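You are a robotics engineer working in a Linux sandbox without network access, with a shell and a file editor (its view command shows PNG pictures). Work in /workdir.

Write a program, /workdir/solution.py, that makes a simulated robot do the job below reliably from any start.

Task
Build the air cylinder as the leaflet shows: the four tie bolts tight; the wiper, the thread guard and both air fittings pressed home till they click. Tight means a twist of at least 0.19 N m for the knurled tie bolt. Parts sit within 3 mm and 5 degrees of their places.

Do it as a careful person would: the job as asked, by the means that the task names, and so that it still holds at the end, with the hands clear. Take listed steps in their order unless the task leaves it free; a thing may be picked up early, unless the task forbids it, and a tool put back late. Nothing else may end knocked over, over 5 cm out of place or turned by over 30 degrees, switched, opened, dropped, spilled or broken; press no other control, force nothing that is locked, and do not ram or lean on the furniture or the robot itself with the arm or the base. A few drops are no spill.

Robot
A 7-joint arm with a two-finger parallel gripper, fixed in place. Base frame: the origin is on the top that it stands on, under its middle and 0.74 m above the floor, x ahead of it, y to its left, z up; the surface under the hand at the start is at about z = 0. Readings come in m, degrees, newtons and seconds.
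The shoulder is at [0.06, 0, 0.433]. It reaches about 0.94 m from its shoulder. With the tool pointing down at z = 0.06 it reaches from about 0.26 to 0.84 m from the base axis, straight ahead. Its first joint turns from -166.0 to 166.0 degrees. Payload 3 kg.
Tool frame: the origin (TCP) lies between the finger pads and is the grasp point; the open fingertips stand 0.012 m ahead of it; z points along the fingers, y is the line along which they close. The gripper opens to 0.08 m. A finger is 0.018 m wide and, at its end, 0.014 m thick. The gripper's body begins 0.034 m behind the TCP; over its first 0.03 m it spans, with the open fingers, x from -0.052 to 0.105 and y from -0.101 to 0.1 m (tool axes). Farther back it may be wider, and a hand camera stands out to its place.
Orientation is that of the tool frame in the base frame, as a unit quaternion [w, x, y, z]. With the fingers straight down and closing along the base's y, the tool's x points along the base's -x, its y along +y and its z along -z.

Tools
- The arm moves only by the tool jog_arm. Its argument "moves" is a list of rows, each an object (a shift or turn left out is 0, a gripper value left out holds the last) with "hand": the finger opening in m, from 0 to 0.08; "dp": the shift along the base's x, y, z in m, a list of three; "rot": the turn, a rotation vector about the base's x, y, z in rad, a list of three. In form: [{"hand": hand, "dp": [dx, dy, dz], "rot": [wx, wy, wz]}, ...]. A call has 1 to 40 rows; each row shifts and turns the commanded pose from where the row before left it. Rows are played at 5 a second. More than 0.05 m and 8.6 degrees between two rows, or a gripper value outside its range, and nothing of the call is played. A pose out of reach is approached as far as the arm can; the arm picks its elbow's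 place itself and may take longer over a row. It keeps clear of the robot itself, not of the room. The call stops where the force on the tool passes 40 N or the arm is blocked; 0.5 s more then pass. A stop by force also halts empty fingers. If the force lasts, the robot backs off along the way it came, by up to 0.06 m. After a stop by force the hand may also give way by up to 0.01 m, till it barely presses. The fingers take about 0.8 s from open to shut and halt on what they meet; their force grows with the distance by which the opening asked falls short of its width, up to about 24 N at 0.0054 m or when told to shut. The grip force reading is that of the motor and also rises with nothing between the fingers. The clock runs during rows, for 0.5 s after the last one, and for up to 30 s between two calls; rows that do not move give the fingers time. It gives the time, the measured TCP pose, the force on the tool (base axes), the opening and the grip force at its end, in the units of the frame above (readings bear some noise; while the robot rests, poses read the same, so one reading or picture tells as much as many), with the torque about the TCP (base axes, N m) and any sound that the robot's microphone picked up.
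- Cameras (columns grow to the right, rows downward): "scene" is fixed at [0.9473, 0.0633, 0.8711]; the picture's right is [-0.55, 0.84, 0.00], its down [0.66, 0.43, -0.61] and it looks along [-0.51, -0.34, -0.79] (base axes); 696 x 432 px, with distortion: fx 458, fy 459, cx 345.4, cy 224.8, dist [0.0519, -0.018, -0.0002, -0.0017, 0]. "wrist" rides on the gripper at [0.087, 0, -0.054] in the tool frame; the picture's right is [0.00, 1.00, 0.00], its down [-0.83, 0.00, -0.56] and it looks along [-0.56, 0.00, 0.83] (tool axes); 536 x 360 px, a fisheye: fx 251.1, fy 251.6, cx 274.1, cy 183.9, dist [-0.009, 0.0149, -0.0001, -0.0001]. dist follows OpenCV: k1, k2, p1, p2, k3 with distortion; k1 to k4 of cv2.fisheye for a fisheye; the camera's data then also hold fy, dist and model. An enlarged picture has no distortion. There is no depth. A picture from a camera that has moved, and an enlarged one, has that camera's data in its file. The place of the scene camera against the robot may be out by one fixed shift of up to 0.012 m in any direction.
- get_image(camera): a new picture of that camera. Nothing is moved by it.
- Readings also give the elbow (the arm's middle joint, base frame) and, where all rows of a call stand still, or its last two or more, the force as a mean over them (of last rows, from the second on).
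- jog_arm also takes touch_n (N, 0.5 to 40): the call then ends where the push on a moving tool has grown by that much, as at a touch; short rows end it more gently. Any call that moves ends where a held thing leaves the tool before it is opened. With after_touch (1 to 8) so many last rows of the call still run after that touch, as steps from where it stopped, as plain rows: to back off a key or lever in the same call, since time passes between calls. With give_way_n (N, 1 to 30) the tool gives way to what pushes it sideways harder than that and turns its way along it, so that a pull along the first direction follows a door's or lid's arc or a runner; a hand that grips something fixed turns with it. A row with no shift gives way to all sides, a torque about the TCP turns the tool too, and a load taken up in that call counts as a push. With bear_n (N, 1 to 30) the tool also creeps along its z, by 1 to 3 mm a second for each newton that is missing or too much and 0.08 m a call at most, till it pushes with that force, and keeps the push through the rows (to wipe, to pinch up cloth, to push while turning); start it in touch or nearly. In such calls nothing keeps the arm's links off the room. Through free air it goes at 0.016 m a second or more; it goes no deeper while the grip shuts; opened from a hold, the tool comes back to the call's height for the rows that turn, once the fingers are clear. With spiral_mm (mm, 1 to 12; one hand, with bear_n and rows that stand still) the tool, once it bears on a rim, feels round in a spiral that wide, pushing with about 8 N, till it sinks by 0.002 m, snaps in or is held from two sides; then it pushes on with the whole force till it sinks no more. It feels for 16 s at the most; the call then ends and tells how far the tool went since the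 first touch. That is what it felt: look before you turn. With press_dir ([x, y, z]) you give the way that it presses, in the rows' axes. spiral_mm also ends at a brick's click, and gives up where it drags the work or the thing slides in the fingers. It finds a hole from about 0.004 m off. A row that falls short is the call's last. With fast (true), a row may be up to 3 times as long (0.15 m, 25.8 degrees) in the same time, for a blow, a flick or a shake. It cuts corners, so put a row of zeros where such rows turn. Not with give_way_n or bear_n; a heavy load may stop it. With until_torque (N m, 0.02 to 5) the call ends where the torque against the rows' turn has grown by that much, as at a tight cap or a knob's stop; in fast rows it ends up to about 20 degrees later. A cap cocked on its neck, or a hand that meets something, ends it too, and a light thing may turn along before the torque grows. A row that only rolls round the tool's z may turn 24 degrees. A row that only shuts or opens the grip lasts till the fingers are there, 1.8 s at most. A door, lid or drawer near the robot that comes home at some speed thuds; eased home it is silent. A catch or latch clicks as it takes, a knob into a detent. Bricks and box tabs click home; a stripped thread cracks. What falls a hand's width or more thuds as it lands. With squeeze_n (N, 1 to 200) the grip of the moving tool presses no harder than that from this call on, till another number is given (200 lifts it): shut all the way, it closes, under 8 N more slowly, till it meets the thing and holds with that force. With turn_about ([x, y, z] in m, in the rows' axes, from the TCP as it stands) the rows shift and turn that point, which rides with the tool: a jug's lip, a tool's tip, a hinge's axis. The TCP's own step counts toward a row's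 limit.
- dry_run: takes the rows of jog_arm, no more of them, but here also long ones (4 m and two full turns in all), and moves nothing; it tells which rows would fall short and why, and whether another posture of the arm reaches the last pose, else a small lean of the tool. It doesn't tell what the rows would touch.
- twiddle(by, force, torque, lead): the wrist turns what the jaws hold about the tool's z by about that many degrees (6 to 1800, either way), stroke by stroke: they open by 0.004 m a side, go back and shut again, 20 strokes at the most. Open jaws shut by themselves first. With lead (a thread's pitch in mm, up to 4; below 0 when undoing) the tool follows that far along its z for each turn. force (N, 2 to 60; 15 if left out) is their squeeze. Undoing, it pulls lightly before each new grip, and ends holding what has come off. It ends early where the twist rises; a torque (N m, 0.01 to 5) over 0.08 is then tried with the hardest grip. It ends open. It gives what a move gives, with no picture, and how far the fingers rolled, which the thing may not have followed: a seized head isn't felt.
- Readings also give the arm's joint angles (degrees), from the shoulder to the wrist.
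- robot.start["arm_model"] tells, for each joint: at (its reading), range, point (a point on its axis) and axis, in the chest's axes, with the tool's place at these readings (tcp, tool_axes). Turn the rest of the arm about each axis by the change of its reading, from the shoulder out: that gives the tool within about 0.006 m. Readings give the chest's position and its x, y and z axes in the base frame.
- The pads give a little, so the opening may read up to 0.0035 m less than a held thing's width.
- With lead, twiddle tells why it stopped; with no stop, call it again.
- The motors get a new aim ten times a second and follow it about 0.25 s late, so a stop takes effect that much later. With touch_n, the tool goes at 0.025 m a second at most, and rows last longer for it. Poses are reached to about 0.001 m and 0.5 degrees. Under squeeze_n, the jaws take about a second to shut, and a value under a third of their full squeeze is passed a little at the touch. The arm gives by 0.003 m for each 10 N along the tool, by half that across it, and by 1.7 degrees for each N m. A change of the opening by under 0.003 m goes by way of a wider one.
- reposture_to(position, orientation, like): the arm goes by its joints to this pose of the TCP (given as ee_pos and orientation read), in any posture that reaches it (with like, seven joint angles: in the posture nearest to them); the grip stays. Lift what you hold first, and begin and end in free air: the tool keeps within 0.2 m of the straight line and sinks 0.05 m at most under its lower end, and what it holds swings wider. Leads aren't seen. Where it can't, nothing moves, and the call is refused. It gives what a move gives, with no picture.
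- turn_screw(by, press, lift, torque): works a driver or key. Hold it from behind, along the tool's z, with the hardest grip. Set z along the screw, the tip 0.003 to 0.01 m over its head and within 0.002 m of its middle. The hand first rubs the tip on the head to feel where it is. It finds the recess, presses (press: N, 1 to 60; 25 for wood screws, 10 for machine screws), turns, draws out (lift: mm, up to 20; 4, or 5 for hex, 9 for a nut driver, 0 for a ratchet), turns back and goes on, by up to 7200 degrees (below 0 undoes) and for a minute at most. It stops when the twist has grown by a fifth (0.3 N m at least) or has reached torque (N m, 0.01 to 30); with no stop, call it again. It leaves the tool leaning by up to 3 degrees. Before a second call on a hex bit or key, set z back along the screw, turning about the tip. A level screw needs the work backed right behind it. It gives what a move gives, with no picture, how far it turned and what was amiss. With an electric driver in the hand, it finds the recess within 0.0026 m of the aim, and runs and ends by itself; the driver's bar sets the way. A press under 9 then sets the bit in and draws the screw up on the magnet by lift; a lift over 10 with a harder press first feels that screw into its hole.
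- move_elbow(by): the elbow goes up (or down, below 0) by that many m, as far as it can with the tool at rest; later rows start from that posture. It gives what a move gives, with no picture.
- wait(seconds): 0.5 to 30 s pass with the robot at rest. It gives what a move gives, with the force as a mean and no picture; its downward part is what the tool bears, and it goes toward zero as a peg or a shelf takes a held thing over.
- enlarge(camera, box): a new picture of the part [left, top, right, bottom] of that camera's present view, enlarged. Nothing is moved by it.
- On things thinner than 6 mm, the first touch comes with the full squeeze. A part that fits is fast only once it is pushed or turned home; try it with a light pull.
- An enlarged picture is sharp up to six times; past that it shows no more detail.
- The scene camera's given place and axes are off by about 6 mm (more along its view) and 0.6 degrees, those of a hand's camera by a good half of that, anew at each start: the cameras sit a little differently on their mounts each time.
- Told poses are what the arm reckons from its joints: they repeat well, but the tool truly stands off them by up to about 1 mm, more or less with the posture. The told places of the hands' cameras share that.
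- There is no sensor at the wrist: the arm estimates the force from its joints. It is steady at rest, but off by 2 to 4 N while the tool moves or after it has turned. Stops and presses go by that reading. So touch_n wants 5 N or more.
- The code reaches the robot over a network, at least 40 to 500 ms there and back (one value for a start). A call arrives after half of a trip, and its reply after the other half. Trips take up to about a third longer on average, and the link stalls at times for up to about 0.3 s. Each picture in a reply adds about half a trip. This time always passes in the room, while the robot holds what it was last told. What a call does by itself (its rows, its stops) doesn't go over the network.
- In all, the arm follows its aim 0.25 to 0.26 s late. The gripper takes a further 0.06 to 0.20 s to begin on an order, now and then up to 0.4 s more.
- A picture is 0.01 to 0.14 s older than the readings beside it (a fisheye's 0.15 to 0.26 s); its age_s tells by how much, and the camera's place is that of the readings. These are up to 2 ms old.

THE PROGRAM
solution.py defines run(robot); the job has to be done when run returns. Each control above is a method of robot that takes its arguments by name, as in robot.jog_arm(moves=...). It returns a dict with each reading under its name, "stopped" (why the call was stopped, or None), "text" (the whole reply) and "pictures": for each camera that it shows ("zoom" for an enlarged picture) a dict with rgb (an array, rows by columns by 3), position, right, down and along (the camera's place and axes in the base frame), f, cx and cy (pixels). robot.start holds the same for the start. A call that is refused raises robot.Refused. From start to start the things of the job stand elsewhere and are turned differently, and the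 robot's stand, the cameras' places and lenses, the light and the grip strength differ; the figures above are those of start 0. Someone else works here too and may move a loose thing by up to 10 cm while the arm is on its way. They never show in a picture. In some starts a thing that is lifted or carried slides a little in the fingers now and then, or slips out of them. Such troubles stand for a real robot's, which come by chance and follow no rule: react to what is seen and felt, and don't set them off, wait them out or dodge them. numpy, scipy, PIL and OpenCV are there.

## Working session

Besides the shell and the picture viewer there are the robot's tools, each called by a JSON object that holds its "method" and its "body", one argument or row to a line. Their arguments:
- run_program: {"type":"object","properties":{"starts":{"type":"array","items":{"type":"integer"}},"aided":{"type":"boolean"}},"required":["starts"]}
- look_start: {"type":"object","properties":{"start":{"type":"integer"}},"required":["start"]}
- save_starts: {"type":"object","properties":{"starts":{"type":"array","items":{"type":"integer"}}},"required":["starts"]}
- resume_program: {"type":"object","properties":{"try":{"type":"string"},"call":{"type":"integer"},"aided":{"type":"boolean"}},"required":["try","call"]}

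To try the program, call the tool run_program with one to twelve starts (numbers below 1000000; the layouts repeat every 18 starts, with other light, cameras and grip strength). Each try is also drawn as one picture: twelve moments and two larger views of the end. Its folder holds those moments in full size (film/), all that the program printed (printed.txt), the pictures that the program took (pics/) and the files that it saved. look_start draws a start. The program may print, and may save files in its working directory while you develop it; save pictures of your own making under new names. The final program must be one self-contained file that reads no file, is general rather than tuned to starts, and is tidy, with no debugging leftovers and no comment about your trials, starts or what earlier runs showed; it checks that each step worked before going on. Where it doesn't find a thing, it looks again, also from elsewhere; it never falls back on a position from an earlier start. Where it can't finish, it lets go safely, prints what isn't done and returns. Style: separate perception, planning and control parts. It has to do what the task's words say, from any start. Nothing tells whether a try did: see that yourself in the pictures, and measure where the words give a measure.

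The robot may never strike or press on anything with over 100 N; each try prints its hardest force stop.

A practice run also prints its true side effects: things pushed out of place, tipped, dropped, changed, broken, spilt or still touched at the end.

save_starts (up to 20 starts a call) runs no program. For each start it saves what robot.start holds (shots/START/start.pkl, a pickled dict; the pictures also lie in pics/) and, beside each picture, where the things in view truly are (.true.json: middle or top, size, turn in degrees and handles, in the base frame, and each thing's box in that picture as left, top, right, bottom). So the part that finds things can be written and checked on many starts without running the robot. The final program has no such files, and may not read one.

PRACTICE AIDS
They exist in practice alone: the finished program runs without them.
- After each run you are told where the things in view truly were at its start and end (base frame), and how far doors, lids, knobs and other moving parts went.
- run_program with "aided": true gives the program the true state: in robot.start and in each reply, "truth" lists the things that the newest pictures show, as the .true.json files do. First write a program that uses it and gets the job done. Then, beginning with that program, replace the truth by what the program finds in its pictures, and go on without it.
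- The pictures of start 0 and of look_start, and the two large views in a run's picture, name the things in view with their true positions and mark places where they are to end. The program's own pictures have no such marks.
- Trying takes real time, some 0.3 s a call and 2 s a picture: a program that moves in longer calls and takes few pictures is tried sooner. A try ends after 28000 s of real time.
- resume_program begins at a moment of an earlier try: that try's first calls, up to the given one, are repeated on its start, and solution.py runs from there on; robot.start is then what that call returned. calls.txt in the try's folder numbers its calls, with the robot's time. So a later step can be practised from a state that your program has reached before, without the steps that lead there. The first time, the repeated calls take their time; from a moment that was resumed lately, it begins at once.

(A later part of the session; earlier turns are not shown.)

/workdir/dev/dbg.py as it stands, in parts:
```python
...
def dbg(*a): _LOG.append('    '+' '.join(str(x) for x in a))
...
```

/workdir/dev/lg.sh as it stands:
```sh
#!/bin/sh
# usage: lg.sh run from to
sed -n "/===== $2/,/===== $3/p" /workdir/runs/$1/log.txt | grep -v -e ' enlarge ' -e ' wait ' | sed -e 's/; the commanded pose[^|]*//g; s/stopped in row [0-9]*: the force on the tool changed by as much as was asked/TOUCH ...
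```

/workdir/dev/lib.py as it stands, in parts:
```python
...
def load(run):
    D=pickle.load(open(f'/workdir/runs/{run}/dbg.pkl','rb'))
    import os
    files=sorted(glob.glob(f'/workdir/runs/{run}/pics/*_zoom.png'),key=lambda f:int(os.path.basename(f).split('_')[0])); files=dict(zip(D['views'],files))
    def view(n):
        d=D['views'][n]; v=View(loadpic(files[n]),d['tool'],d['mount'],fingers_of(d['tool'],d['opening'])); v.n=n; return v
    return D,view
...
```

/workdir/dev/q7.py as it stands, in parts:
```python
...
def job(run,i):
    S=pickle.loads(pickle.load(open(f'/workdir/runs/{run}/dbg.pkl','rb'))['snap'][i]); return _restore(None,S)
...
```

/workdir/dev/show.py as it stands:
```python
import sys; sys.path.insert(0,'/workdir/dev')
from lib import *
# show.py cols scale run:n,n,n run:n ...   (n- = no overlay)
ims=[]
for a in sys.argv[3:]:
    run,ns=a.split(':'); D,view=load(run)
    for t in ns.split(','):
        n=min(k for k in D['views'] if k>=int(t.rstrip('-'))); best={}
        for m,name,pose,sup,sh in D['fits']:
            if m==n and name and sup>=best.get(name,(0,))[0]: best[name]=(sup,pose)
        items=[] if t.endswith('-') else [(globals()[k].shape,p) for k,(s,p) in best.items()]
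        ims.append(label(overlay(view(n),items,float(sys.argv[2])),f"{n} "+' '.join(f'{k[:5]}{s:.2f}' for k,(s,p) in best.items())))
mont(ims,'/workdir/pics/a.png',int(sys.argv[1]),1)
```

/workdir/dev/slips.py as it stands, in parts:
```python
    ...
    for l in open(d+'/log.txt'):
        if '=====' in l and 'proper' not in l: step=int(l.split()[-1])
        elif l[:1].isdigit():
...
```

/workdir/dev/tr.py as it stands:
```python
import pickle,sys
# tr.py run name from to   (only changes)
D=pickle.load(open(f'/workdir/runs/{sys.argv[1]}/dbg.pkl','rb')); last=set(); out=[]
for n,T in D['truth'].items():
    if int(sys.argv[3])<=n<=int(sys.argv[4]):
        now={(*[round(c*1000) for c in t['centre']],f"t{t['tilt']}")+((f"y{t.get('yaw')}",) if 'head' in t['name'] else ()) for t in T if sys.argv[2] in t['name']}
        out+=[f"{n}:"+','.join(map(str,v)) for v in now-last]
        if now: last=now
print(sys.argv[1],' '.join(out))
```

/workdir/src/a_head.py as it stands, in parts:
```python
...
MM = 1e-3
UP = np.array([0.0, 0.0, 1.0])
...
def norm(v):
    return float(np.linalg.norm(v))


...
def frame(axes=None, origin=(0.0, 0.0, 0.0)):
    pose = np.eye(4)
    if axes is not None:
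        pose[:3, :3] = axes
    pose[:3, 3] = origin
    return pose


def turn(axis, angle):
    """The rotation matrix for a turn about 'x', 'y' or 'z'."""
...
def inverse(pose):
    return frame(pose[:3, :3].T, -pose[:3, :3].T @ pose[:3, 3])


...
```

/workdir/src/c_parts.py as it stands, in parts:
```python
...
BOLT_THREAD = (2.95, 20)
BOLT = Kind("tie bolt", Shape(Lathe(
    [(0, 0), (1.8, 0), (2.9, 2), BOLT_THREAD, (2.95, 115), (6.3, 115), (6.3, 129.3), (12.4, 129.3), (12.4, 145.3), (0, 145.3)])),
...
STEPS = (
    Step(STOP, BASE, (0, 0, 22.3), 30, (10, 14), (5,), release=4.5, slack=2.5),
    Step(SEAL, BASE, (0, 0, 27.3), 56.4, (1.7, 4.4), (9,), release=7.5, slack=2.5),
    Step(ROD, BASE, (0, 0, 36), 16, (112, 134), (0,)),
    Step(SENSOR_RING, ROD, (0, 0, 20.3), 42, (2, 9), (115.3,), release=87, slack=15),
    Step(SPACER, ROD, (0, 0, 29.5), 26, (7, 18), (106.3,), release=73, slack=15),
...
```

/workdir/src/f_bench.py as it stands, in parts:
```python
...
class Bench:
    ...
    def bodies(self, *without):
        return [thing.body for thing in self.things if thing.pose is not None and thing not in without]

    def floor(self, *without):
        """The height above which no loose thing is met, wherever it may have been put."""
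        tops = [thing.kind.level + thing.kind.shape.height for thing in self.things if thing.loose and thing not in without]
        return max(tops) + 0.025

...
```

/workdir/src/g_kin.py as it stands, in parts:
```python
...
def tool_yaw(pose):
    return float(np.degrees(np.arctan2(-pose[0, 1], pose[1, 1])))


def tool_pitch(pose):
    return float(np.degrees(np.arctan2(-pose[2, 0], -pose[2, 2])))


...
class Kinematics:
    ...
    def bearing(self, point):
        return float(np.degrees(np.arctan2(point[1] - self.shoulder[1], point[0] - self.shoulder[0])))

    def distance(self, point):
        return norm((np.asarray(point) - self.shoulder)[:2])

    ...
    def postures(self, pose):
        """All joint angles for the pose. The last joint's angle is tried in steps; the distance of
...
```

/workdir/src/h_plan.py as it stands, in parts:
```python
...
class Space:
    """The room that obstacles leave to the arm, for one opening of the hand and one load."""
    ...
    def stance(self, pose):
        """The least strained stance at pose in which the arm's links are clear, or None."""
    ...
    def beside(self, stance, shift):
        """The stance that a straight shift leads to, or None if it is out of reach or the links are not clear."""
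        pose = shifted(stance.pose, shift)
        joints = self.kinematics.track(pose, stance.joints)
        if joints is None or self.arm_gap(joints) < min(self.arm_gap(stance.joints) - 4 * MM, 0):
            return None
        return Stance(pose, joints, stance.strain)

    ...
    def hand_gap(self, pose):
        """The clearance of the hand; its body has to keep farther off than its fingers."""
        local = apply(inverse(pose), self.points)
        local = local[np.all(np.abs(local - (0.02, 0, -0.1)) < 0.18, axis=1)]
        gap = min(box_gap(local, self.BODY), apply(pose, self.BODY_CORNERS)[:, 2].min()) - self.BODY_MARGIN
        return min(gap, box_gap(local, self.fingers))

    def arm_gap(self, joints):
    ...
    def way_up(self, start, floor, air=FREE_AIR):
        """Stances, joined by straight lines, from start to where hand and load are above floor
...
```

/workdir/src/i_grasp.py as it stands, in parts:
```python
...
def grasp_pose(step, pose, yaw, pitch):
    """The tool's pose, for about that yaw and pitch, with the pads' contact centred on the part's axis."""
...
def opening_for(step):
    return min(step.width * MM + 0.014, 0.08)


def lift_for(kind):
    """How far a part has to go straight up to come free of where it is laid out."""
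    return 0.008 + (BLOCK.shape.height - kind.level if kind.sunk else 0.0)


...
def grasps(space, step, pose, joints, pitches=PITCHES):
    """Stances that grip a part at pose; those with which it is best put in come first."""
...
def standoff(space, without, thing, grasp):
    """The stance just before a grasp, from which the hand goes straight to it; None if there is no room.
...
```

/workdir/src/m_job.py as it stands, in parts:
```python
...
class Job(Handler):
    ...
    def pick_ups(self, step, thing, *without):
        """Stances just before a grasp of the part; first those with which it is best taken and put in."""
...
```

```bash
cd /workdir && cat src/f_bench.py
```

```text
HUES = {"red": (-15, 10), "orange": (10, 23), "bronze": (23, 34), "yellow": (34, 65), "green": (100, 170),
        "blue": (190, 230), "wood": (12, 45)}
SHADES = {"black": (0, 0.8), "grey": (0.6, 9), "white": (1.15, 9)}
CLEAR_FIT, FAIR_FIT, WEAK_FIT = 0.6, 0.45, 0.4


@dataclass(eq=False)
class Thing:
    kind: Kind
    pose: np.ndarray = None
    support: float = 0.0  # how well it was seen there; 0 when it has since been missed
    loose: bool = True
    astray: bool = False  # whether it may lie otherwise than it was laid out
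    run: float = 0.0  # how far (mm) a bolt has been turned down its thread

    @property
    def body(self):
        return self.kind.shape, self.pose

    @property
    def middle(self):
        return apply(self.pose, self.kind.shape.middle)

    def is_over(self, pose):
        return self.pose is not None and norm((self.middle - pose[:3, 3])[:2]) < 0.05

    def is_at(self, pose):
        """Whether it has been seen to stand at that pose."""
        if not self.support:
            return False
        ends = np.outer((0, self.kind.shape.height), UP)
        askew = self.kind.symmetry and abs(wrap(heading(self.pose) - heading(pose))) > 1.8
        return not askew and np.abs(apply(self.pose, ends) - apply(pose, ends)).max() < 2.5 * MM and tilt(self.pose) < 4

    def adopt(self, fit):
        reverse = self.kind.reversible and tilt(fit.pose) > 135
        self.pose, self.support = self.kind.shape.flipped(fit.pose) if reverse else fit.pose, fit.support


class Bench:
    """What is known of the things on the bench, and how views add to it."""

    def __init__(self):
        self.base, self.fixture, self.leaflet, self.wall = (Thing(kind, loose=False) for kind in (BASE, FIXTURE, LEAFLET, WALL))
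        self.parts = [Thing(step.kind) for step in STEPS]
        self.things = [Thing(STAND, np.eye(4), loose=False), self.base, self.fixture, self.leaflet, self.wall,
                       Thing(BLOCK), *self.parts, Thing(SEAL_REST)]
        self.table_colour = np.ones(3)

    def thing(self, kind):
        return next(thing for thing in self.things if thing.kind is kind)

    def bodies(self, *without):
        return [thing.body for thing in self.things if thing.pose is not None and thing not in without]

    def floor(self, *without):
        """The height above which no loose thing is met, wherever it may have been put."""
        tops = [thing.kind.level + thing.kind.shape.height for thing in self.things if thing.loose and thing not in without]
        return max(tops) + 0.025

    def settle(self):
        """Things that have gone astray and are not yet found are taken to have fallen straight down."""
        for thing in self.parts:
            if thing.astray and not thing.support and thing.pose is not None:
                thing.pose = raised(thing.pose, -apply(thing.pose, thing.kind.shape.cloud)[:, 2].min())

    def set_base(self, pose):
        self.base.pose = self.fixture.pose = pose
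        self.set_leaflet(pose @ frame(turn("y", LEAFLET_LEAN), (-0.2, 0, 0)))

    def set_leaflet(self, pose):
        """The leaflet stands before a wall, so the arm stays on this side of it."""
        self.leaflet.pose = pose
        behind = apply(inverse(self.base.pose), pose[:3, 3])[0] - 0.21
        self.wall.pose = self.base.pose @ frame(None, (behind, 0, 0))

    def is_like(self, kind, colours):
        """Which of the colours, as the camera saw them, go with that kind."""
        hue, saturation, value = cv2.cvtColor(np.float32([colours / self.table_colour]), cv2.COLOR_RGB2HSV)[0].T
        if kind.colour in HUES:
            low, high = HUES[kind.colour]
            return (saturation > 0.22) & ((hue - low) % 360 <= high - low)
        low, high = SHADES[kind.colour]
        return (saturation * np.minimum(value, 1) < 0.2) & (low <= value) & (value <= high)

    def has_colour(self, view, kind, pose):
        around = np.linspace(0, 2 * np.pi, 24, endpoint=False)
        radius, height = kind.face
        points = np.c_[radius * np.cos(around), radius * np.sin(around), height + 0 * around] * MM
        return self.is_like(kind, np.median(view.colours(apply(pose, points)), axis=0, keepdims=True))[0]

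    def fit(self, view, thing, pose, reach=0.0):
        """The thing's pose near the given one, standing on the same level."""
        kind, others = thing.kind, self.bodies(thing)
        if reach:
            pose = slide(view, kind.shape, pose, reach, blockers=others).pose
        lean = 0.15 if kind is BOLT else 0
        freedom = freedom_of((0.004, 0.004, 0.0004), (lean, lean, 2 if kind.symmetry or thing.astray else 0))
        return refine([view], kind.shape, pose, freedom, others, (0, 0, kind.face[1] * MM), (3, 2, 1.5, 1))

    def find_base(self, view):
        self.table_colour = np.median(view.rgb[::4, ::4].reshape(-1, 3), axis=0)
        fits = [fit_base(view, pose) for pose in Overhead(view).search(BASE, 3)]
        fits = [fit for fit in fits if fit.support * fit.share > CLEAR_FIT]
        fits = [fit for fit in fits if slide(view, FIXTURE.shape, fit.pose, 0.003, blockers=[(BASE.shape, fit.pose)]).support > FAIR_FIT]
        if not fits:
            return False
        best = max(fits, key=lambda fit: fit.support * fit.share)
        self.set_base(frame(turn("z", heading(best.pose)), (*best.pose[:2, 3], 0.0)))
        return True

    def find_leaflet(self, view):
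        guess = self.leaflet.pose
        poses = [nudged(guess, (*guess[:3, 1] * aside, 0, 0, np.radians(yaw))) for aside in (-0.09, 0.09) for yaw in range(-10, 11)]
        best = max((slide(view, LEAFLET.shape, pose, 0.09) for pose in poses), key=lambda fit: fit.support)
        best = refine([view], LEAFLET.shape, best.pose, freedom_of((0.01, 0.01, 0.003), (1, 1, 2)), windows=(6, 4, 3, 2, 1))
        if best.support > FAIR_FIT:
            self.set_leaflet(best.pose)
        return best.support > FAIR_FIT

    def notice(self, view, content=CLEAR_FIT):
        """Checks the loose things that a wide view should show, and searches it for those that are
        not known as well as content."""
        loose = [thing for thing in self.things if thing.loose]
        for thing in loose:
            if thing.support and view.covers(view.project(thing.middle), 20):
                fit = self.fit(view, thing, thing.pose, 0.004)
                if fit.share > 0.7 and fit.support < 0.38:
                    thing.support = 0.0
        upright = [thing for thing in loose if not thing.astray]
        wanted = dict.fromkeys(thing.kind for thing in upright if thing.support < content)
        overhead = Overhead(view) if wanted else None
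        for kind in wanted:
            alike = [thing for thing in upright if thing.kind is kind]
            for pose in overhead.search(kind, 4 + 2 * len(alike)):
                if self.has_colour(view, kind, pose):
                    self.consider(view, alike, pose)

    def consider(self, view, alike, pose):
        """Takes the pose for one of several like things, if it is better founded than what is known."""
        def is_there(other):
            return other.pose is not None and norm(other.pose[:3, 3] - pose[:3, 3]) < 0.02

        thing = min(alike, key=lambda other: (not is_there(other), other.support))
        fit = self.fit(view, thing, pose)
        support = fit.support * min(fit.share / 0.75, 1.0)
        rivals = [other.support if other.loose else 1.0 for other in (self.base, *self.parts) if is_there(other)]
        if support > max(thing.support, FAIR_FIT, *rivals):
            thing.pose, thing.support = at_height(fit.pose, pose[2, 3]), support

    def search_astray(self, view, thing):
        """Fits of a thing that may lie any way up, on other things too, or be back in its holder; the best first."""
        kind, fits = thing.kind, []
        known = [other for other in (self.leaflet, *self.parts) if other is not thing and (other.support or not other.loose)]
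        overhead = Overhead(view, [other.body for other in known])
        rests = [rest for rest in kind.shape.rests if not (kind.reversible and tilt(rest) > 135)]
        for rest, level in itertools.product(rests, (0.004, 0.038)):
            for pose in overhead.search_resting(kind, raised(rest, level), 6):
                middle = apply(pose, kind.shape.middle)
                rise = self.ground_level(middle) - level
                pose = shifted(pose, (view.eye - middle) * rise / (view.eye - middle)[2])
                if abs(rise) < 0.012 and self.is_like(kind, view.colours(apply(pose, kind.shape.cloud))).mean() > 0.12:
                    fits.append(self.fit(view, thing, pose, 0.002))
        if kind.level:
            fits += [self.fit(view, thing, pose) for pose in overhead.search(kind, 4) if self.has_colour(view, kind, pose)]
        return sorted((fit for fit in fits if fit.support > WEAK_FIT and fit.share > 0.4), key=lambda fit: -fit.evidence)

    def ground_level(self, point):
        """The height of the surface that a thing would lie on there."""
        for thing in (self.thing(BLOCK), self.base, self.fixture):
            shape = thing.kind.shape
            if thing.pose is not None and shape.solids[0].area.contains(*apply(inverse(thing.pose), point)[:2] / MM):
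                return shape.solids[0].top * MM
        return 0.0


def triangulate(views, shape, pose, others):
    """The pose in all six freedoms, from two views, of a shape that the first one shows at pose."""
    sight = unit(apply(pose, shape.middle) - views[0].eye)
    axis = unit(np.cross(sight, pose[:3, 2]))
    poses = [nudged(pose, np.r_[0, 0, 0, axis * np.radians(angle)], shape.middle) for angle in range(-20, 21, 4)]
    guess = max((slide(views[-1], shape, pose, 0.02, sight[None], others) for pose in poses), key=lambda fit: fit.support)
    freedom = freedom_of((0.004, 0.004, 0.004), (4, 4, 4))

    def best_of(*starts):
        fits = (refine(views, shape, start, freedom, others, shape.middle, (6, 4, 3, 2, 1.5, 1)) for start in starts)
        return max(fits, key=lambda fit: fit.evidence)

    pose = best_of(pose, guess.pose).pose
    return best_of(pose, shape.flipped(pose))


def fit_base(view, pose):
    freedom = freedom_of((0.01, 0.01, 0.01), (1, 1, 2))
    return refine([view], BASE.shape, pose, freedom, pivot=(0, 0, BASE.shape.height), windows=(5, 4, 3, 2, 1.5, 1, 1))


def fit_held(view, shape, hold, others, swivel, play=1.0):
    """The pose of a held shape that was at hold in the tool's frame, and may since have turned between the
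    pads by up to swivel and slid between them: downward, and sideways by play times as much."""
    pose, across = view.tool @ hold, view.tool[:3, 1]
    pivot, axes = apply(inverse(hold), PAD_MIDDLE), np.c_[play * unit(np.cross(across, UP)), across, UP]
    freedom = np.c_[freedom_of((0.002, 0.0005, 0.002), axes=axes), freedom_of(angle=(0.7, 3, 1), axes=view.tool[:3, :3])]

    def fit_at(angle, reach):
        guess = nudged(pose, np.r_[0, 0, 0, np.radians(angle) * across], pivot)
        guess = slide(view, shape, guess, reach, axes.T[[0, 2]], others).pose
        return refine([view], shape, guess, freedom, others, pivot, (8, 5, 3, 2, 1.5, 1))

    best = fit_at(0, 0.003)
    for angle in sorted(range(-swivel, swivel + 1, 6), key=abs):
        best = max(best, fit_at(angle, 0.006 if angle else 0.009), key=lambda fit: fit.support)
        if best.support > CLEAR_FIT:
            break
    return best


def fit_held_bolt(view, shape, hold, others, swivel):
    """A bolt is too slim to show how far off it is, so it is taken to slide only downward."""
    for angle in (swivel, 0):
        fit = fit_held(view, shape, hold, others, angle, play=0.03)
        fit.pose = fit_thread(view, fit.pose)
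        if fit.pose is None:
            return Fit(None)
        hold = inverse(view.tool) @ fit.pose
    return fit


def fit_thread(view, pose):
    """A held bolt's lean toward the camera hardly shows in its outline, so it is read from where
    the dark shank gives way to the bright thread. Returns the corrected pose, or None."""
    across, knob = view.tool[:3, 1], apply(inverse(pose) @ view.tool, PAD_MIDDLE) * UP
    facing, (radius, height) = heading(inverse(pose) @ view.tool), BOLT_THREAD
    arc = np.array([turn("z", facing + aside) @ (radius, 0, height) for aside in range(-40, 41, 10)]) * MM
    poses = [nudged(pose, np.r_[0, 0, 0, angle * across], knob) for angle in np.radians(np.arange(-15, 20, 0.05))]
    red = view.sample(view.rgb, view.project([apply(leant, arc) for leant in poses]))[..., 0].mean(1)
    rise = 12 * ndimage.gaussian_filter1d(np.log(red + 10), 4, order=1)
    steps = np.flatnonzero((rise > 0.14) & (rise == ndimage.maximum_filter1d(rise, 41)))
    return poses[steps[0]] if len(steps) else None
```

```bash
cd /workdir && sed -i "s/if '=====' in l and 'proper' not in l:/if '=====' in l and l.split()[-1].isdigit():/" dev/slips.py && python3 dev/slips.py 01 020 022 024
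```

```text
017 101 head jog 71->211 d=7 z=22 t2 FAIL
017 102 piston jog 132->266 d=2 z=75 t0 FAIL
017 103 bolt jog 150->193  FAIL
017 92 bush jog 177->214 d=482 z=14 t0 FAIL
017 95 bolt jog 150->192  FAIL
019 109 sensor jog 143->143 d=10 z=5 t0 FAIL
019 109 spacer jog 178->178 d=1 z=9 t0 FAIL
019 109 bumper jog 163->163 d=5 z=5 t0 FAIL
019 109 bolt jog 275->275  FAIL
019 109 bolt jog 294->294  FAIL
019 109 bush jog 106->106 d=1 z=14 t0 FAIL
019 109 bush jog 42->164 d=62 z=14 t180 FAIL
019 109 bush jog 20->28 d=147 z=13 t78 FAIL
019 109 bush jog 28->28 d=147 z=13 t78 FAIL
019 109 wiper jog 86->86 d=15 z=9 t0 FAIL
019 109 guard jog 96->96 d=32 z=10 t180 FAIL
019 109 yellow air jog 140->140  FAIL
019 109 green air jog 188->188 d=5 z=45 t0 FAIL
019 110 yellow air jog 77->114  
019 110 yellow air swing 114->114  
019 111 sensor jog 189->189 d=66 z=5 t0 FAIL
019 111 sensor jog 23->215 d=111 z=5 t180 FAIL
019 111 spacer jog 193->193 d=69 z=9 t0 FAIL
019 111 bumper jog 189->189 d=73 z=5 t0 FAIL
019 111 bolt jog 320->320  FAIL
019 111 bolt jog 320->320  FAIL
019 111 bush jog 208->208 d=71 z=14 t0 FAIL
019 111 wiper jog 191->191 d=47 z=9 t180 FAIL
019 111 guard jog 194->194 d=203 z=10 t180 FAIL
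019 111 yellow air jog 204->204  FAIL
019 111 green air jog 208->208 d=66 z=56 t0 FAIL
019 112 bolt jog 149->192  
019 112 green air swing 257->257 d=240 z=9 t90 
019 115 end stop jog 165->165 d=6 z=7 t0 FAIL
019 115 barrel sea jog 150->150 d=9 z=12 t0 FAIL
019 115 sensor jog 189->189 d=69 z=5 t0 FAIL
019 115 head jog 102->102 d=55 z=21 t0 FAIL
019 117 end stop jog 197->197 d=85 z=7 t0 FAIL
019 117 barrel sea jog 188->188 d=76 z=12 t0 FAIL
019 117 piston jog 301->301 d=78 z=75 t0 FAIL
019 117 cylinder b jog 255->255 d=78 z=45 t0 FAIL
019 117 head jog 53->164 d=26 z=21 t0 FAIL
019 118 piston jog 133->299 d=1 z=75 t0 
019 118 piston swing 299->299 d=1 z=75 t0 
019 120 piston jog 284->284 d=2 z=75 t0 FAIL
019 120 cylinder b jog 155->155 d=3 z=45 t0 FAIL
019 120 head jog 139->139 d=31 z=21 t0 FAIL
019 120 bolt jog 296->296  FAIL
019 120 wiper jog 96->96 d=8 z=9 t0 FAIL
019 120 guard jog 98->98 d=19 z=9 t89 FAIL
019 120 green air jog 119->119 d=40 z=45 t0 FAIL
019 122 barrel sea jog 172->172 d=2 z=12 t0 FAIL
019 122 piston jog 298->298 d=67 z=75 t0 FAIL
019 122 spacer jog 106->106 d=6 z=9 t0 FAIL
019 122 cylinder b jog 89->217 d=3 z=45 t0 FAIL
019 122 bolt jog 231->231  FAIL
019 122 bush jog 106->106 d=26 z=14 t0 FAIL
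019 122 green air jog 98->98 d=58 z=56 t0 FAIL
020 128 end stop swing 197->210 d=27 z=7 t0 
020 128 guard swing 104->107 d=4 z=10 t0 
020 130 wiper swing 145->148 d=112 z=9 t180 
020 131 head jog 69->69 d=18 z=21 t0 
020 132 piston jog 133->257 d=2 z=75 t0 
020 138 end stop jog 30->196 d=14 z=7 t0 
020 141 bolt jog 150->192  
020 142 spacer jog 30->42 d=8 z=9 t0 FAIL
020 142 spacer jog 42->43 d=8 z=9 t0 FAIL
020 142 spacer swing 222->237 d=149 z=9 t0 FAIL
020 142 spacer jog 23->180 d=10 z=9 t0 FAIL
020 142 head swing 220->226 d=151 z=21 t180 FAIL
020 143 head swing 260->259 d=19 z=21 t0 FAIL
020 143 bolt jog 150->193  FAIL
022 144 barrel sea jog 135->135 d=25 z=12 t20 FAIL
022 144 piston jog 244->244 d=24 z=17 t98 FAIL
022 144 cylinder b jog 201->201 d=46 z=29 t90 FAIL
022 144 head jog 164->164 d=96 z=21 t0 FAIL
022 144 bolt jog 265->265  FAIL
022 145 end stop jog 142->142 d=340 z=-733 t180 FAIL
022 147 end stop jog 30->196 d=42 z=7 t180 FAIL
022 147 end stop swing 196->196 d=42 z=7 t180 FAIL
022 147 piston jog 245->245 d=22 z=17 t98 FAIL
022 147 sensor jog 22->175 d=1 z=5 t0 FAIL
022 147 cylinder b jog 200->200 d=8 z=29 t90 FAIL
022 147 head jog 164->164 d=31 z=21 t0 FAIL
022 147 bolt jog 264->264  FAIL
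022 148 piston jog 244->244 d=65 z=75 t0 FAIL
022 148 sensor jog 137->137 d=62 z=5 t0 FAIL
022 148 cylinder b jog 200->200 d=57 z=29 t90 FAIL
022 148 head jog 163->163 d=62 z=21 t0 FAIL
022 149 head jog 71->225 d=76 z=21 t0 
022 151 cylinder b jog 200->200 d=42 z=29 t90 FAIL
022 151 bolt jog 265->265  FAIL
022 153 barrel sea jog 134->134 d=31 z=9 t14 FAIL
022 153 piston jog 248->247 d=31 z=17 t98 FAIL
022 153 bumper swing 231->230 d=146 z=5 t0 FAIL
022 153 cylinder b jog 200->200 d=1 z=29 t90 FAIL
022 153 head jog 159->159 d=49 z=21 t3 FAIL
022 154 head jog 164->163 d=111 z=21 t3 FAIL
022 156 head jog 163->163 d=51 z=22 t3 FAIL
022 156 bolt jog 183->188  FAIL
022 156 wiper jog 139->138 d=180 z=9 t180 FAIL
022 156 guard jog 140->140 d=174 z=9 t89 FAIL
022 156 yellow air jog 149->149  FAIL
022 157 piston jog 244->244 d=18 z=17 t98 FAIL
022 157 bumper jog 137->137 d=119 z=5 t0 FAIL
022 157 cylinder b jog 201->201 d=8 z=29 t90 FAIL
022 157 head jog 164->164 d=17 z=21 t0 FAIL
022 157 bolt jog 265->265  FAIL
024 160 barrel sea swing 190->190 d=2044 z=-712 t90 FAIL
024 161 spacer swing 228->205 d=85 z=14 t96 FAIL
024 162 head jog 54->53 d=11 z=21 t0 
86
```

```bash
cd /workdir && cat dev/q7.py dev/smoke.py; dev/lg.sh 024_start168 "yellow air" "green air" 230 | sed -n '13,30p'; grep -n "40\.\|force on the tool passed\|backed" runs/024_start168/log.txt | grep STOPPED | grep -v "as much as was asked" | cut -c1-400
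```

```text
import sys; sys.path.insert(0,'/workdir/dev')
from lib import *
exec(open('/workdir/dev/dbg.py').read())
import lib; lib.dbg=dbg
def job(run,i):
    S=pickle.loads(pickle.load(open(f'/workdir/runs/{run}/dbg.pkl','rb'))['snap'][i]); return _restore(None,S)
def sv(K,q):
    tool,points,axes=K.forward(np.array(q,float)); J=np.c_[np.cross(axes,tool[:3,3]-points),0.3*axes]; return np.linalg.svd(J)[1][-1]
if __name__=='__main__':
    j=job('019_start114',12); K=j.arm.kinematics; sp=j.space()
    for q in ([33,0,20,172,0,8,93],[4,1,47,171,-6,8,-87],[109,5,-59,169,28,10,119],[61,7,-2,162,1,11,-34],[23,4,3,166,-1,9,54],[-24,31,69,155,112,-31,-48],[80,29,-13,123,13,30,84]): print(q,round(sv(K,q),3))
    for p in ((246,246),(296,214),(296,146),(364,146)):
        print(p); P=np.vstack([K.postures(tool_pose((p[0]*MM,p[1]*MM,.17),y)) for y in (0,180)]); shown=[]
        for q in P[np.argsort(np.abs(P[:,2]))]:
            if all(np.abs(q-s)[:6].max()>22 for s in shown):
                shown.append(q); g=sp.arm_gap(q)/MM
                if abs(q[2])<100 and g>0 and q[4]>=-3: print('  ',q[:6].round().astype(int),round(sv(K,q),3),round(g))
exec(open('/workdir/dev/q7.py').read().split("if __name__")[0])
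run='022_start149'; j=job(run,0); D,view=load(run); n0=_N[0]; old=[t.pose for t in j.bench.parts]
for t in j.bench.things:
    if t.loose: t.pose,t.support=None,0.
for n in [n for n in D['views'] if n<=n0][-6:]: j.bench.notice(view(n),.8)
print([round(float(t.support),2) for t in j.bench.parts])
run='022_start146'; j=job(run,9); D,view=load(run); t=j.bench.parts[9]; t.support,t.astray=0,True; it=iter((248,252,255,252,255))
j.look=lambda *a: view(next(it)); j.visit=lambda *a,**k: True
print(j.is_seated(STEPS[9],t),t.support,tilt(t.pose),[round(tool_pitch(s.pose)) for s in itertools.islice(j.pick_ups(STEPS[9],t),3)])
497 jog n=3 dp=[0.0,0.0,-45.2] -> p=[329.9,118.7,190.9] F=[1.4,-1.0,0.8] w=16.0
    hold 0.65 [ 0.02  0.08 -0.13] -0.59
    mate 0.80 0.36 [ 0.48 -0.35  0.01] -0.05
500 jog n=2 dp=[0.4,-0.1,-4.1] -> p=[330.3,118.2,186.8] F=[1.4,0.0,1.2] w=16.0
501 jog touch_n=7 n=12 dp=[0.0,0.0,-33.0] -> p=[330.1,118.3,167.4] F=[-0.5,-0.7,-1.4] w=16.0 STOPPED<TOUCH| TOUCH
    down [-0.05  0.25  9.64]
502 jog touch_n=13 n=10 dp=[0.0,0.0,-8.0] -> p=[330.1,118.1,159.3] F=[-2.1,-0.3,1.7] w=16.0
503 jog touch_n=7 n=5 dp=[0.0,0.0,-5.6] -> p=[330.2,117.9,158.8] F=[0.0,-0.8,3.0] w=16.0 STOPPED<TOUCH| TOUCH
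    down [ 0.05 -0.15  1.04]
    down [ 0.05 -0.15  1.04]
504 jog touch_n=12 n=14 dp=[0.0,0.0,-12.0] -> p=[330.0,117.8,158.5] F=[-0.4,0.2,-0.8] w=16.0 STOPPED<TOUCH| TOUCH
    pressed 12 [-0.15 -0.25  0.74] 0
505 jog touch_n=20 n=14 dp=[0.0,0.0,-12.0] -> p=[329.8,117.8,158.4] F=[1.6,0.4,-5.3] w=16.0 STOPPED<TOUCH| heard: snap | TOUCH
    pressed 20 [-0.35 -0.25  0.64] 1
506 jog touch_n=10 n=5 dp=[0.0,0.0,-3.0] -> p=[329.9,117.8,158.3] F=[0.1,0.3,-0.3] w=16.0 STOPPED<TOUCH| heard: pop | TOUCH
    home [-0.25 -0.25  0.54]
    CAUGHT
507 jog touch_n=18 n=8 dp=[0.0,0.0,32.5] -> p=[330.2,117.9,159.3] F=[-1.1,-1.2,3.1] w=16.0 STOPPED<stopped in row 2: the force on the tool passed its limit at 40 N| stops so far: 1,the hardest at 40 N | stopped in row 2: the force
510:389 twiddle by=1800.0 force=60 torque=0.25 lead=1.0 -> t=1440.6 p=[364.1, 213.2, 169.2] F=[3.4, 0.1, 2.1] w=37.4 g=0.1 q=[42, 8, -6, 161, 3, 12, -60] STOPPED<the twist at the wrist rose to the torque asked for> | fingers rolled: 68.0 | strokes: 3 | stopped: the twist at the wrist rose to the torque asked for
676:507 jog_arm touch_n=18 n=8 dp=[0.0, 0.0, 32.5] -> t=1713.9 p=[330.2, 117.9, 159.3] F=[-1.1, -1.2, 3.1] w=16.0 g=40.2 STOPPED<stopped in row 2: the force on the tool passed its limit at 40 N (the readings are from after the stop); the commanded pose is now the measured one> | stops so far: 1, the hardest at 40 N | stopped in row 2: the force on the tool passed its limit at 40 N (the readings ar
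```

```bash
cd /workdir && python3 dev/tr.py 024_start168 "yellow air" 495 540;  dev/lg.sh 024_start168 "yellow air" "green air" 200 | sed -n '31,60p' | grep -v swing; grep -l "heard: .*pop" runs/0*/log.txt; grep -h -B3 -A3 "heard: .*pop" runs/01[79]*/log.txt runs/02[0-2]*/log.txt | cut -c1-200 | head -40
```

```text
024_start168 
508 jog n=2 dp=[0.0,0.0,0.0] hand=23.0 -> p=[330.2,117.9,159.2] F=[-0.2,0.0,0.1] w=23.0 | stops so far: 1,the hardest at 40 N
    SETBACK it has not clicked
    seated 0.78 0.89 [ 0.48 -0.5   1.67] 130.47 0.0
510 jog n=3 dp=[0.0,0.0,57.8] -> p=[330.2,117.6,217.2] F=[0.7,0.4,-0.1] w=23.0 | stops so far: 1,the hardest at 40 N
511 jog n=2 dp=[0.0,0.0,0.0] hand=31.0 -> p=[330.2,117.8,217.2] F=[0.5,0.2,-0.1] w=31.0 | stops so far: 1,the hardest at 40 N
    close look 0.78 [-0.13 -0.12  0.13] 0.0 pitch -0.0
517 jog n=2 dp=[-0.1,-0.1,-7.3] -> p=[330.1,117.6,189.6] F=[1.0,-0.2,0.7] w=31.0 | stops so far: 1,the hardest at 40 N
518 jog touch_n=8 n=2 dp=[0.0,0.0,-29.6] -> p=[329.8,117.8,159.9] F=[0.1,-0.1,0.8] w=31.0 | stops so far: 1,the hardest at 40 N
519 jog n=2 dp=[0.0,0.0,0.0] hand=0.0 -> p=[329.8,117.8,159.9] F=[0.1,0.0,0.8] w=15.8 | stops so far: 1,the hardest at 40 N
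520 jog n=3 dp=[0.0,0.0,19.0] -> p=[330.1,117.6,178.4] F=[0.0,0.1,-0.1] w=15.8 | stops so far: 1,the hardest at 40 N
521 jog n=2 dp=[0.0,0.0,22.3] -> p=[329.9,117.7,200.7] F=[0.6,0.3,-0.1] w=15.8 | stops so far: 1,the hardest at 40 N
522 jog n=5 dp=[64.2,28.0,33.5] -> p=[394.1,145.6,234.9] F=[0.0,0.0,-1.4] w=15.8 | stops so far: 1,the hardest at 40 N
    hold 0.75 [-0.35 -0.   -0.01] -0.32
525 jog n=3 dp=[0.0,0.0,-45.2] -> p=[329.5,118.4,191.3] F=[0.1,-0.8,0.2] w=15.8 | stops so far: 1,the hardest at 40 N
    hold 0.68 [ 0.16 -0.   -0.11] -0.36
    mate 0.80 0.36 [ 0.34 -0.24  0.01] -0.06
528 jog n=2 dp=[0.3,-0.1,-4.1] -> p=[330.0,117.6,187.1] F=[0.5,-1.2,-0.1] w=15.8 | stops so far: 1,the hardest at 40 N
529 jog touch_n=7 n=12 dp=[0.0,0.0,-33.0] -> p=[329.8,117.8,158.9] F=[0.5,1.2,0.8] w=15.8 STOPPED<TOUCH| heard: snap | stops so far: 1,the hardest at 40 N | TOUCH
    down [-0.18 -0.42  0.92]
    down [-0.18 -0.42  0.92]
530 jog touch_n=12 n=14 dp=[0.0,0.0,-12.0] -> p=[329.8,117.8,158.8] F=[0.2,0.3,-0.5] w=15.8 STOPPED<TOUCH| stops so far: 1,the hardest at 40 N | TOUCH
    pressed 12 [-0.18 -0.42  0.82] 1
531 jog touch_n=10 n=5 dp=[0.0,0.0,-3.0] -> p=[329.8,117.8,158.8] F=[0.6,0.0,0.6] w=15.8 STOPPED<TOUCH| stops so far: 1,the hardest at 40 N | TOUCH
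    home [-0.18 -0.42  0.82]
532 jog n=2 dp=[0.0,0.0,0.0] hand=22.8 -> p=[329.8,117.8,158.8] F=[-0.1,-0.1,0.1] w=22.6 | stops so far: 1,the hardest at 40 N
    ===== green air fitting 16
runs/019_start108/log.txt
runs/019_start121/log.txt
runs/019_start122/log.txt
runs/020_start132/log.txt
runs/024_start168/log.txt
428 jog_arm touch_n=13 n=10 dp=[0.0, 0.0, -8.0] -> t=1443.2 p=[429.6, -330.8, 170.2] F=[0.3, -3.3, -0.1] w=42.0 g=25.3 STOPPED<stopped in row 7: the force on the tool changed by as much as was asked; 
    down [-0.22 -1.39  5.98]
    CAUGHT
429 jog_arm n=7 dp=[0.0, 0.0, 44.7] -> t=1445.2 p=[430.0, -329.0, 215.1] F=[1.2, 0.3, -0.7] w=42.0 g=25.1 | heard: pop
430 enlarge box=[218, 213, 340, 335]
    hold 0.7060555510546647 [-0.18  0.01  3.94] -0.024645261271743307
431 enlarge box=[197, 67, 415, 285]
--
525 jog_arm n=2 dp=[3.6, -2.5, -3.6] -> t=2002.5 p=[195.4, 349.9, 74.5] F=[0.8, 2.0, -1.5] w=31.6 g=0.0
526 jog_arm touch_n=8 n=2 dp=[18.0, -14.9, -15.2] -> t=2004.6 p=[213.1, 335.1, 59.4] F=[-1.2, -2.2, 1.4] w=31.6 g=0.0
527 jog_arm n=2 dp=[0.0, 0.0, 0.0] hand=0.0 -> t=2006.3 p=[212.8, 334.7, 59.5] F=[-3.0, -5.1, -0.1] w=15.8 g=30.4
528 jog_arm n=3 dp=[0.0, 0.0, 19.0] -> t=2007.6 p=[213.3, 334.9, 78.7] F=[-2.3, -2.2, -0.3] w=15.8 g=29.5 | heard: pop
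529 jog_arm n=2 dp=[-14.2, 14.0, 12.8] -> t=2009.5 p=[198.3, 348.8, 91.3] F=[-2.7, -0.4, -0.8] w=15.8 g=29.8
530 jog_arm n=8 dp=[-14.2, 14.0, 147.3] -> t=2011.9 p=[184.5, 363.0, 238.0] F=[-2.1, -0.6, 0.9] w=15.8 g=30.0
531 enlarge box=[216, 216, 326, 326]
--
602 jog_arm n=5 dp=[2.1, 84.0, 0.0] hand=0.0 -> t=1079.3 p=[349.1, 70.0, 98.5] F=[0.0, -19.5, 4.1] w=0.0 g=33.1
603 jog_arm n=2 dp=[0.0, 0.0, 0.0] hand=0.0 -> t=1080.3 p=[349.1, 70.0, 98.5] F=[0.0, -19.3, 4.3] w=0.0 g=33.5
    SETBACK it slipped out of the fingers
604 jog_arm n=3 dp=[0.0, 0.0, 67.4] -> t=1081.7 p=[349.4, 76.9, 165.5] F=[-1.1, -0.2, -0.5] w=0.0 g=33.1 | heard: pop
605 reposture_to  -> t=1085.2 p=[352.2, 98.7, 283.9] F=[-1.7, -4.7, -4.8] w=0.0 g=33.6 q=[17, -28, 2, 171, 1, 36, 108]
606 wait seconds=0.5 -> t=1086.2 p=[352.3, 99.0, 283.4] F=[-1.7, -3.9, -4.8] w=0.0 g=33.2
607 enlarge box=[161, 12, 381, 232]
--
    down [ 0.17 -0.1   1.48]
484 jog_arm touch_n=12 n=14 dp=[0.0, 0.0, -12.0] -> t=1561.4 p=[329.9, 117.9, 158.2] F=[0.1, -0.8, -0.3] w=15.9 g=42.4 STOPPED<stopped in row 3: the force on the tool changed by as much as was asked; 
    pressed 12 [-0.03  0.1   0.68] 1
485 jog_arm n=2 dp=[0.0, 0.0, 0.0] hand=22.9 -> t=1562.6 p=[330.0, 117.9, 158.2] F=[0.3, -0.1, 0.0] w=23.0 g=0.0 | heard: pop
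    ===== green air fitting 16
486 jog_arm n=3 dp=[0.0, 0.0, 58.9] -> t=1564.5 p=[329.6, 117.6, 217.2] F=[1.7, -0.3, 0.3] w=23.0 g=0.0
487 jog_arm n=2 dp=[0.0, 0.0, 0.0] hand=31.0 -> t=1565.6 p=[329.7, 117.7, 217.1] F=[1.6, -0.4, 0.2] w=31.0 g=0.0
```

```bash
cd /workdir && cat > dev/t1.py <<'E'
exec(open('/workdir/dev/q7.py').read().split("if __name__")[0])
j=job('024_start166',5); t=j.bench.parts[5]; step=STEPS[5]; t.pose=frame(None,(.556,.681,0)); K=j.arm.kinematics
print(K.distance(t.middle),K.bearing(t.middle))
for o in j.bench.things:
    if o.pose is not None and norm(o.middle-t.middle)<.25: print(o.kind.name,(o.middle/MM).round())
sp=Space(K,j.bench.bodies(t),opening_for(step)); sp0=Space(K,j.bench.bodies(),opening_for(step))
G=grasps(sp,step,t.pose,j.arm.joints); print(len(G),[(round(tool_yaw(g.pose)),round(tool_pitch(g.pose)),round(g.strain)) for g in G[:30]])
for g in G[:12]:
    laden=Space(K,j.bench.bodies(t),step.width*MM,(step.kind.shape,inverse(g.pose)@t.pose))
    b,a=standoff(sp0,sp,t,g),laden.beside(g,lift_for(step.kind)*UP)
    print(round(sp0.hand_gap(g.pose)/MM,1),bool(b),bool(a),b and bool(sp0.way_up(b,j.bench.floor())),a and bool(laden.way_up(a,j.bench.floor(t))))
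print(len(list(j.pick_ups(step,t))))
E
python3 dev/t1.py; python3 dev/tr.py 024_start166 "bumper" 140 200; python3 - <<'E'
import pickle
D=pickle.load(open('/workdir/runs/024_start166/dbg.pkl','rb'))
print([(n,k,(p[:3,3]*1000).round().tolist(),round(float(s),2)) for n,k,p,s,sh in D['fits'] if k=='BUMPER' and 150<n<158])
E
```

```text
0.8422032296304736 53.93561384258175
bumper ring [556. 681.   5.]
cylinder barrel [374. 687.  45.]
0 []
0
024_start166 140:548,621,5,t0 149:555,671,5,t0 150:556,681,5,t0
[(154, 'BUMPER', [555.0, 682.0, -0.0], 0.79), (157, 'BUMPER', [555.0, 682.0, -0.0], 0.85), (157, 'BUMPER', [547.0, 681.0, -0.0], 0.33)]
```

```bash
cd /workdir && cat > dev/t1.py <<'E'
exec(open('/workdir/dev/q7.py').read().split("if __name__")[0])
j=job('024_start166',5); t=j.bench.parts[5]; step=STEPS[5]; K=j.arm.kinematics
b=54
for pitch in (0,10,18,25,32,-20,-30,-38,-48,-56,-65,-75):
    yaw=b if pitch>=0 else b+180; best=None
    for d in np.arange(.76,.92,.002):
        pose=frame(None,(*(K.shoulder[:2]+d*turn('z',b)[:2,0]),0)); g=grasp_pose(step,pose,yaw,pitch); P=K.postures(g)
        if len(P): best=(round(d,3),P[np.argmin(np.abs(P[:,2]))].round(),round(Space(K,j.bench.bodies(t),.046).hand_gap(g)/MM))
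    print(pitch,best)
print(K.limits)
import glob,json
far=[]
for f in glob.glob('/workdir/runs/0*/dbg.pkl'):
    if int(f.split('/')[-2][:3])<11: continue
    D=pickle.load(open(f,'rb'))
    m={}
    for n,T in D.get('truth',{}).items():
        for x in T:
            if x['centre'][2]>0 and not any(k in x['name'] for k in ('leaflet','table','wall','block')): m[x['name']]=max(m.get(x['name'],0),K.distance(x['centre']))
    if m: k=max(m,key=m.get); far.append((round(m[k],3),k[:10],f.split('/')[-2][:3]+'/'+f.split('/')[-2][9:]))
print(sorted(far)[::-1][:25],len(far))
E
python3 dev/t1.py
```

```text
0 (np.float64(0.774), array([54., 89.,  0., 34., -0., 58.,  0.]), -10)
10 (np.float64(0.804), array([54., 90.,  0., 33., -0., 46.,  0.]), -10)
18 (np.float64(0.824), array([54., 93.,  0., 31., -0., 38.,  0.]), -10)
25 (np.float64(0.836), array([54., 94.,  0., 33., -0., 28.,  0.]), -10)
32 (np.float64(0.844), array([54., 95.,  0., 33., -0., 19.,  0.]), -7)
-20 (np.float64(0.828), array([  54.,   94.,    0.,   31.,   -0.,   35., -180.]), -11)
-30 (np.float64(0.842), array([  54.,   95.,   -0.,   34.,   -0.,   22., -180.]), -8)
-38 (np.float64(0.846), array([  54.,   95.,   -0.,   37.,   -0.,   10., -180.]), -5)
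-48 (np.float64(0.842), array([  54.,   97.,    0.,   40.,   -1.,   -5., -179.]), -15)
-56 (np.float64(0.828), array([  54.,   97.,   -0.,   44.,    0.,  -18., -180.]), -15)
-65 None
-75 (np.float64(0.838), array([ 40.,  97.,  33.,  37., 162.,  23., -20.]), -28)
[[-164.  164.]
 [ -99.   99.]
 [-164.  164.]
 [   6.  174.]
 [-164.  164.]
 [ -33.  179.]
 [-209.  119.]]
[(0.94, 'bumper rin', '022/157'), (0.864, 'piston rod', '022/153'), (0.852, 'piston rod', '020/134'), (0.852, 'piston rod', '017/98'), (0.852, 'piston rod', '012/8'), (0.842, 'bumper rin', '024/166'), (0.84, 'piston rod', '020/135'), (0.84, 'piston rod', '019/117'), (0.84, 'piston rod', '019/109'), (0.84, 'piston rod', '017/91'), (0.84, 'piston rod', '012/9'), (0.839, 'piston rod', '024/163'), (0.839, 'piston rod', '023/163'), (0.839, 'piston rod', '022/145'), (0.839, 'piston rod', '011/1'), (0.829, 'yellow end', '020/141'), (0.828, 'yellow end', '024/159'), (0.828, 'yellow end', '023/159'), (0.828, 'yellow end', '017/105'), (0.828, 'yellow end', '016/87'), (0.828, 'yellow end', '011/15'), (0.828, 'piston rod', '022/147'), (0.823, 'bumper rin', '019/121'), (0.823, 'bumper rin', '017/103'), (0.823, 'bumper rin', '011/13')] 94
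```

```bash
cd /workdir && cat > dev/t1.py <<'E'
exec(open('/workdir/dev/q7.py').read().split("if __name__")[0])
j=job('024_start166',5); t=j.bench.parts[5]; K=j.arm.kinematics
t.pose=frame(None,(.556,.681,0)); sp=Space(K,j.bench.bodies(t),.046)
print((j.bench.leaflet.pose[:3,3]/MM).round())
for oh in (0,6,12):
  step=replace(STEPS[5],overhang=oh); out=[]
  for pitch in (25,29,32,35,-30,-34,-38,-43,-48):
    ys=[]
    for yaw in range(0,360,2):
        g=grasp_pose(step,t.pose,yaw,pitch)
        if len(K.postures(g)): ys.append((yaw,round(sp.hand_gap(g)/MM),int(sp.stance(g) is not None)))
    if ys: out.append((pitch,ys[0],ys[-1]))
  print(oh,out)
import glob
mv=[]
for f in sorted(glob.glob('/workdir/runs/0*/dbg.pkl')):
    r=f.split('/')[-2]
    if r[:3] not in('011','012','016','017','020','024'): continue
    D=pickle.load(open(f,'rb')); L=open(f.replace('dbg.pkl','log.txt')).read()
    W={int(m[1]):float(m[2]) for m in re.finditer(r'^(\d+) .* g=([\d.]+)',L,re.M)}
    first={};last={};done=set();g=0
    for n,T in D.get('truth',{}).items():
        for x in T:
            k=x['name']
            if 'tie bolt' in k or k in done: continue
            c=np.array(x['centre']); first.setdefault(k,c)
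            if abs(c[2]-first[k][2])>.003: done.add(k); continue
            last[k]=c
    for k in last:
        if norm(last[k]-first[k])>.02: mv.append(f"{r[9:]} {k[:8]} {norm(last[k]-first[k])*100:.0f} {K.distance(first[k]):.2f}>{K.distance(last[k]):.2f}")
print(len(mv),'; '.join(mv))
E
python3 dev/t1.py
```

```text
[550. 371.  -0.]
0 [(29, (54, -9, 0), (54, -9, 0)), (32, (36, -7, 0), (72, -13, 0)), (35, (28, -5, 0), (80, -12, 0)), (-30, (222, -10, 0), (246, -8, 0)), (-34, (210, -3, 0), (252, -14, 0)), (-38, (204, -1, 0), (260, -8, 0)), (-43, (200, 5, 0), (266, -9, 0)), (-48, (200, -1, 0), (268, -11, 0))]
6 [(29, (36, -6, 0), (72, -13, 0)), (32, (28, -2, 0), (80, -11, 0)), (35, (24, -5, 0), (84, -13, 0)), (-30, (212, -3, 0), (254, -8, 0)), (-34, (204, -1, 0), (254, -16, 0)), (-38, (200, 5, 0), (268, -3, 0)), (-43, (196, 6, 0), (272, -7, 0)), (-48, (196, -5, 0), (272, -11, 0))]
12 [(29, (30, -3, 0), (78, -15, 0)), (32, (24, -1, 0), (84, -10, 0)), (35, (20, -5, 0), (88, -15, 1)), (-30, (208, -2, 0), (256, -8, 1)), (-34, (200, 5, 0), (266, -5, 0)), (-38, (196, 14, 0), (272, -3, 0)), (-43, (194, 4, 0), (274, -9, 1)), (-48, (192, -9, 0), (276, -15, 0))]
11 101 cylinder 10 0.65>0.61; 92 bumper r 6 0.66>0.64; 95 cylinder 10 0.33>0.35; 133 bumper r 6 0.62>0.60; 134 yellow e 8 0.33>0.28; 141 bumper r 7 0.56>0.59; 158 red thre 6 0.64>0.63; 161 sensor r 10 0.71>0.62; 163 yellow e 10 0.67>0.60; 166 bumper r 6 0.79>0.84; 167 stroke s 6 0.26>0.30
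```

```bash
cd /workdir && ls runs/024_start166 runs/024_start166/film | head -40; python3 dev/show.py 2 1 024_start166:154,157
```

```text
runs/024_start166:
calls.txt
dbg.pkl
film
film.png
log.txt
pics
printed.txt
solution.py

runs/024_start166/film:
00_0s.png
01_24s.png
02_41s.png
03_75s.png
04_98s.png
05_131s.png
06_156s.png
07_193s.png
08_229s.png
09_303s.png
10_368s.png
11_463s.png
```

View /workdir/pics/a.png

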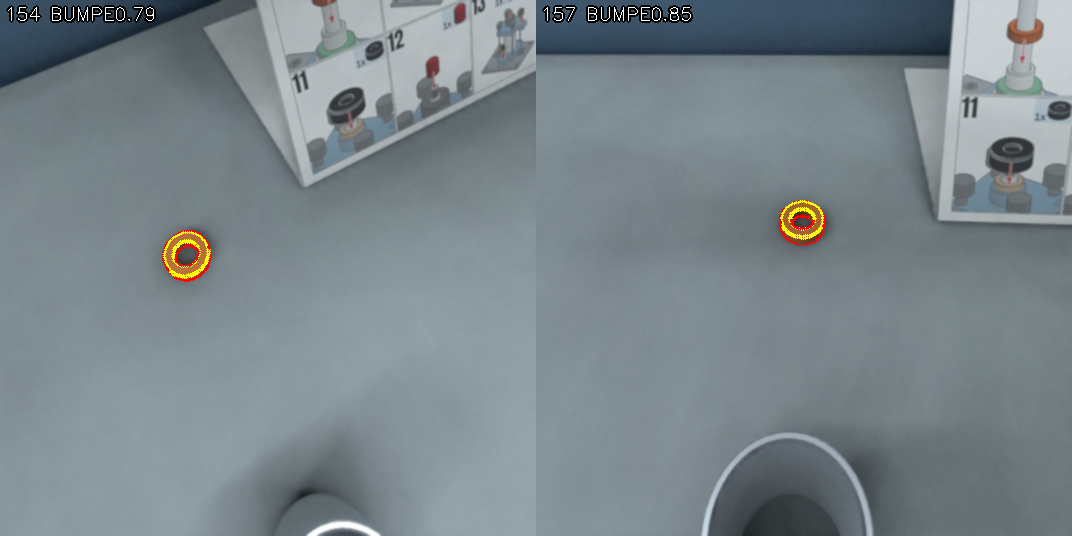

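```bash
cd /workdir && cat > dev/t1.py <<'E'
exec(open('/workdir/dev/q7.py').read().split("if __name__")[0])
j=job('024_start166',5); t=j.bench.parts[5]; K=j.arm.kinematics
t.pose=frame(None,(.556,.681,0)); sp=Space(K,j.bench.bodies(t),.046)
for oh,pitch,yaw in ((0,-43,200),(0,-43,204),(6,-38,200),(6,-43,200),(12,-38,198),(12,-38,202),(0,32,40)):
    g=grasp_pose(replace(STEPS[5],overhang=oh),t.pose,yaw,pitch); P=K.postures(g)
    print(oh,pitch,yaw,round(sp.hand_gap(g)/MM,1),[(q.round().astype(int).tolist(),round(sp.arm_gap(q)/MM)) for q in P[:4]],len(P))
    for o in j.bench.things:
        if o.pose is not None and o is not t and len(P) and Space(K,[o.body],.046).arm_gap(P[0])<.005: print('   ',o.kind.name,(o.middle/MM).round())
E
python3 dev/t1.py
```

```text
0 -43 200 4.9 [([62, 97, -22, 31, -27, 24, -107], -12), ([61, 97, -19, 30, -31, 25, -106], -13), ([-118, -97, 158, 31, -27, 24, -107], -12), ([-119, -97, 161, 30, -31, 25, -106], -13)] 4
    piston rod [330. 380. 111.]
0 -43 204 -0.3 [([68, 97, -34, 38, -4, 17, -119], -14), ([68, 97, -33, 38, -6, 17, -118], -13), ([67, 97, -32, 38, -8, 17, -117], -13), ([67, 97, -31, 38, -11, 17, -116], -12)] 30
    piston rod [330. 380. 111.]
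6 -38 200 4.9 [([66, 97, -29, 33, -5, 25, -120], -6), ([65, 97, -27, 33, -8, 25, -119], -6), ([64, 97, -25, 33, -11, 26, -118], -6), ([64, 96, -23, 32, -14, 26, -117], -6)] 15
    piston rod [330. 380. 111.]
6 -43 200 6.6 [([71, 97, -38, 39, -1, 19, -115], -6), ([70, 97, -37, 39, -3, 19, -114], -6), ([70, 97, -35, 39, -6, 20, -113], -6), ([69, 96, -34, 39, -8, 20, -112], -5)] 33
    piston rod [330. 380. 111.]
12 -38 198 10.7 [([70, 97, -36, 36, 6, 25, -121], -1), ([69, 97, -35, 36, 3, 25, -120], 0), ([69, 97, -33, 36, 0, 25, -119], 0), ([68, 96, -31, 36, -3, 25, -118], 0)] 28
    piston rod [330. 380. 111.]
12 -38 202 5.0 [([72, 97, -39, 40, 15, 21, -130], -1), ([72, 97, -37, 40, 12, 21, -129], -1), ([71, 96, -36, 40, 10, 21, -128], -1), ([70, 96, -35, 40, 7, 21, -127], 0)] 44
    piston rod [330. 380. 111.]
0 32 40 -8.2 [([64, 97, -25, 33, 20, 22, 16], -12), ([63, 97, -23, 33, 17, 22, 17], -12), ([62, 96, -21, 34, 14, 21, 18], -11), ([62, 96, -19, 34, 12, 21, 19], -11)] 24
    piston rod [330. 380. 111.]
```

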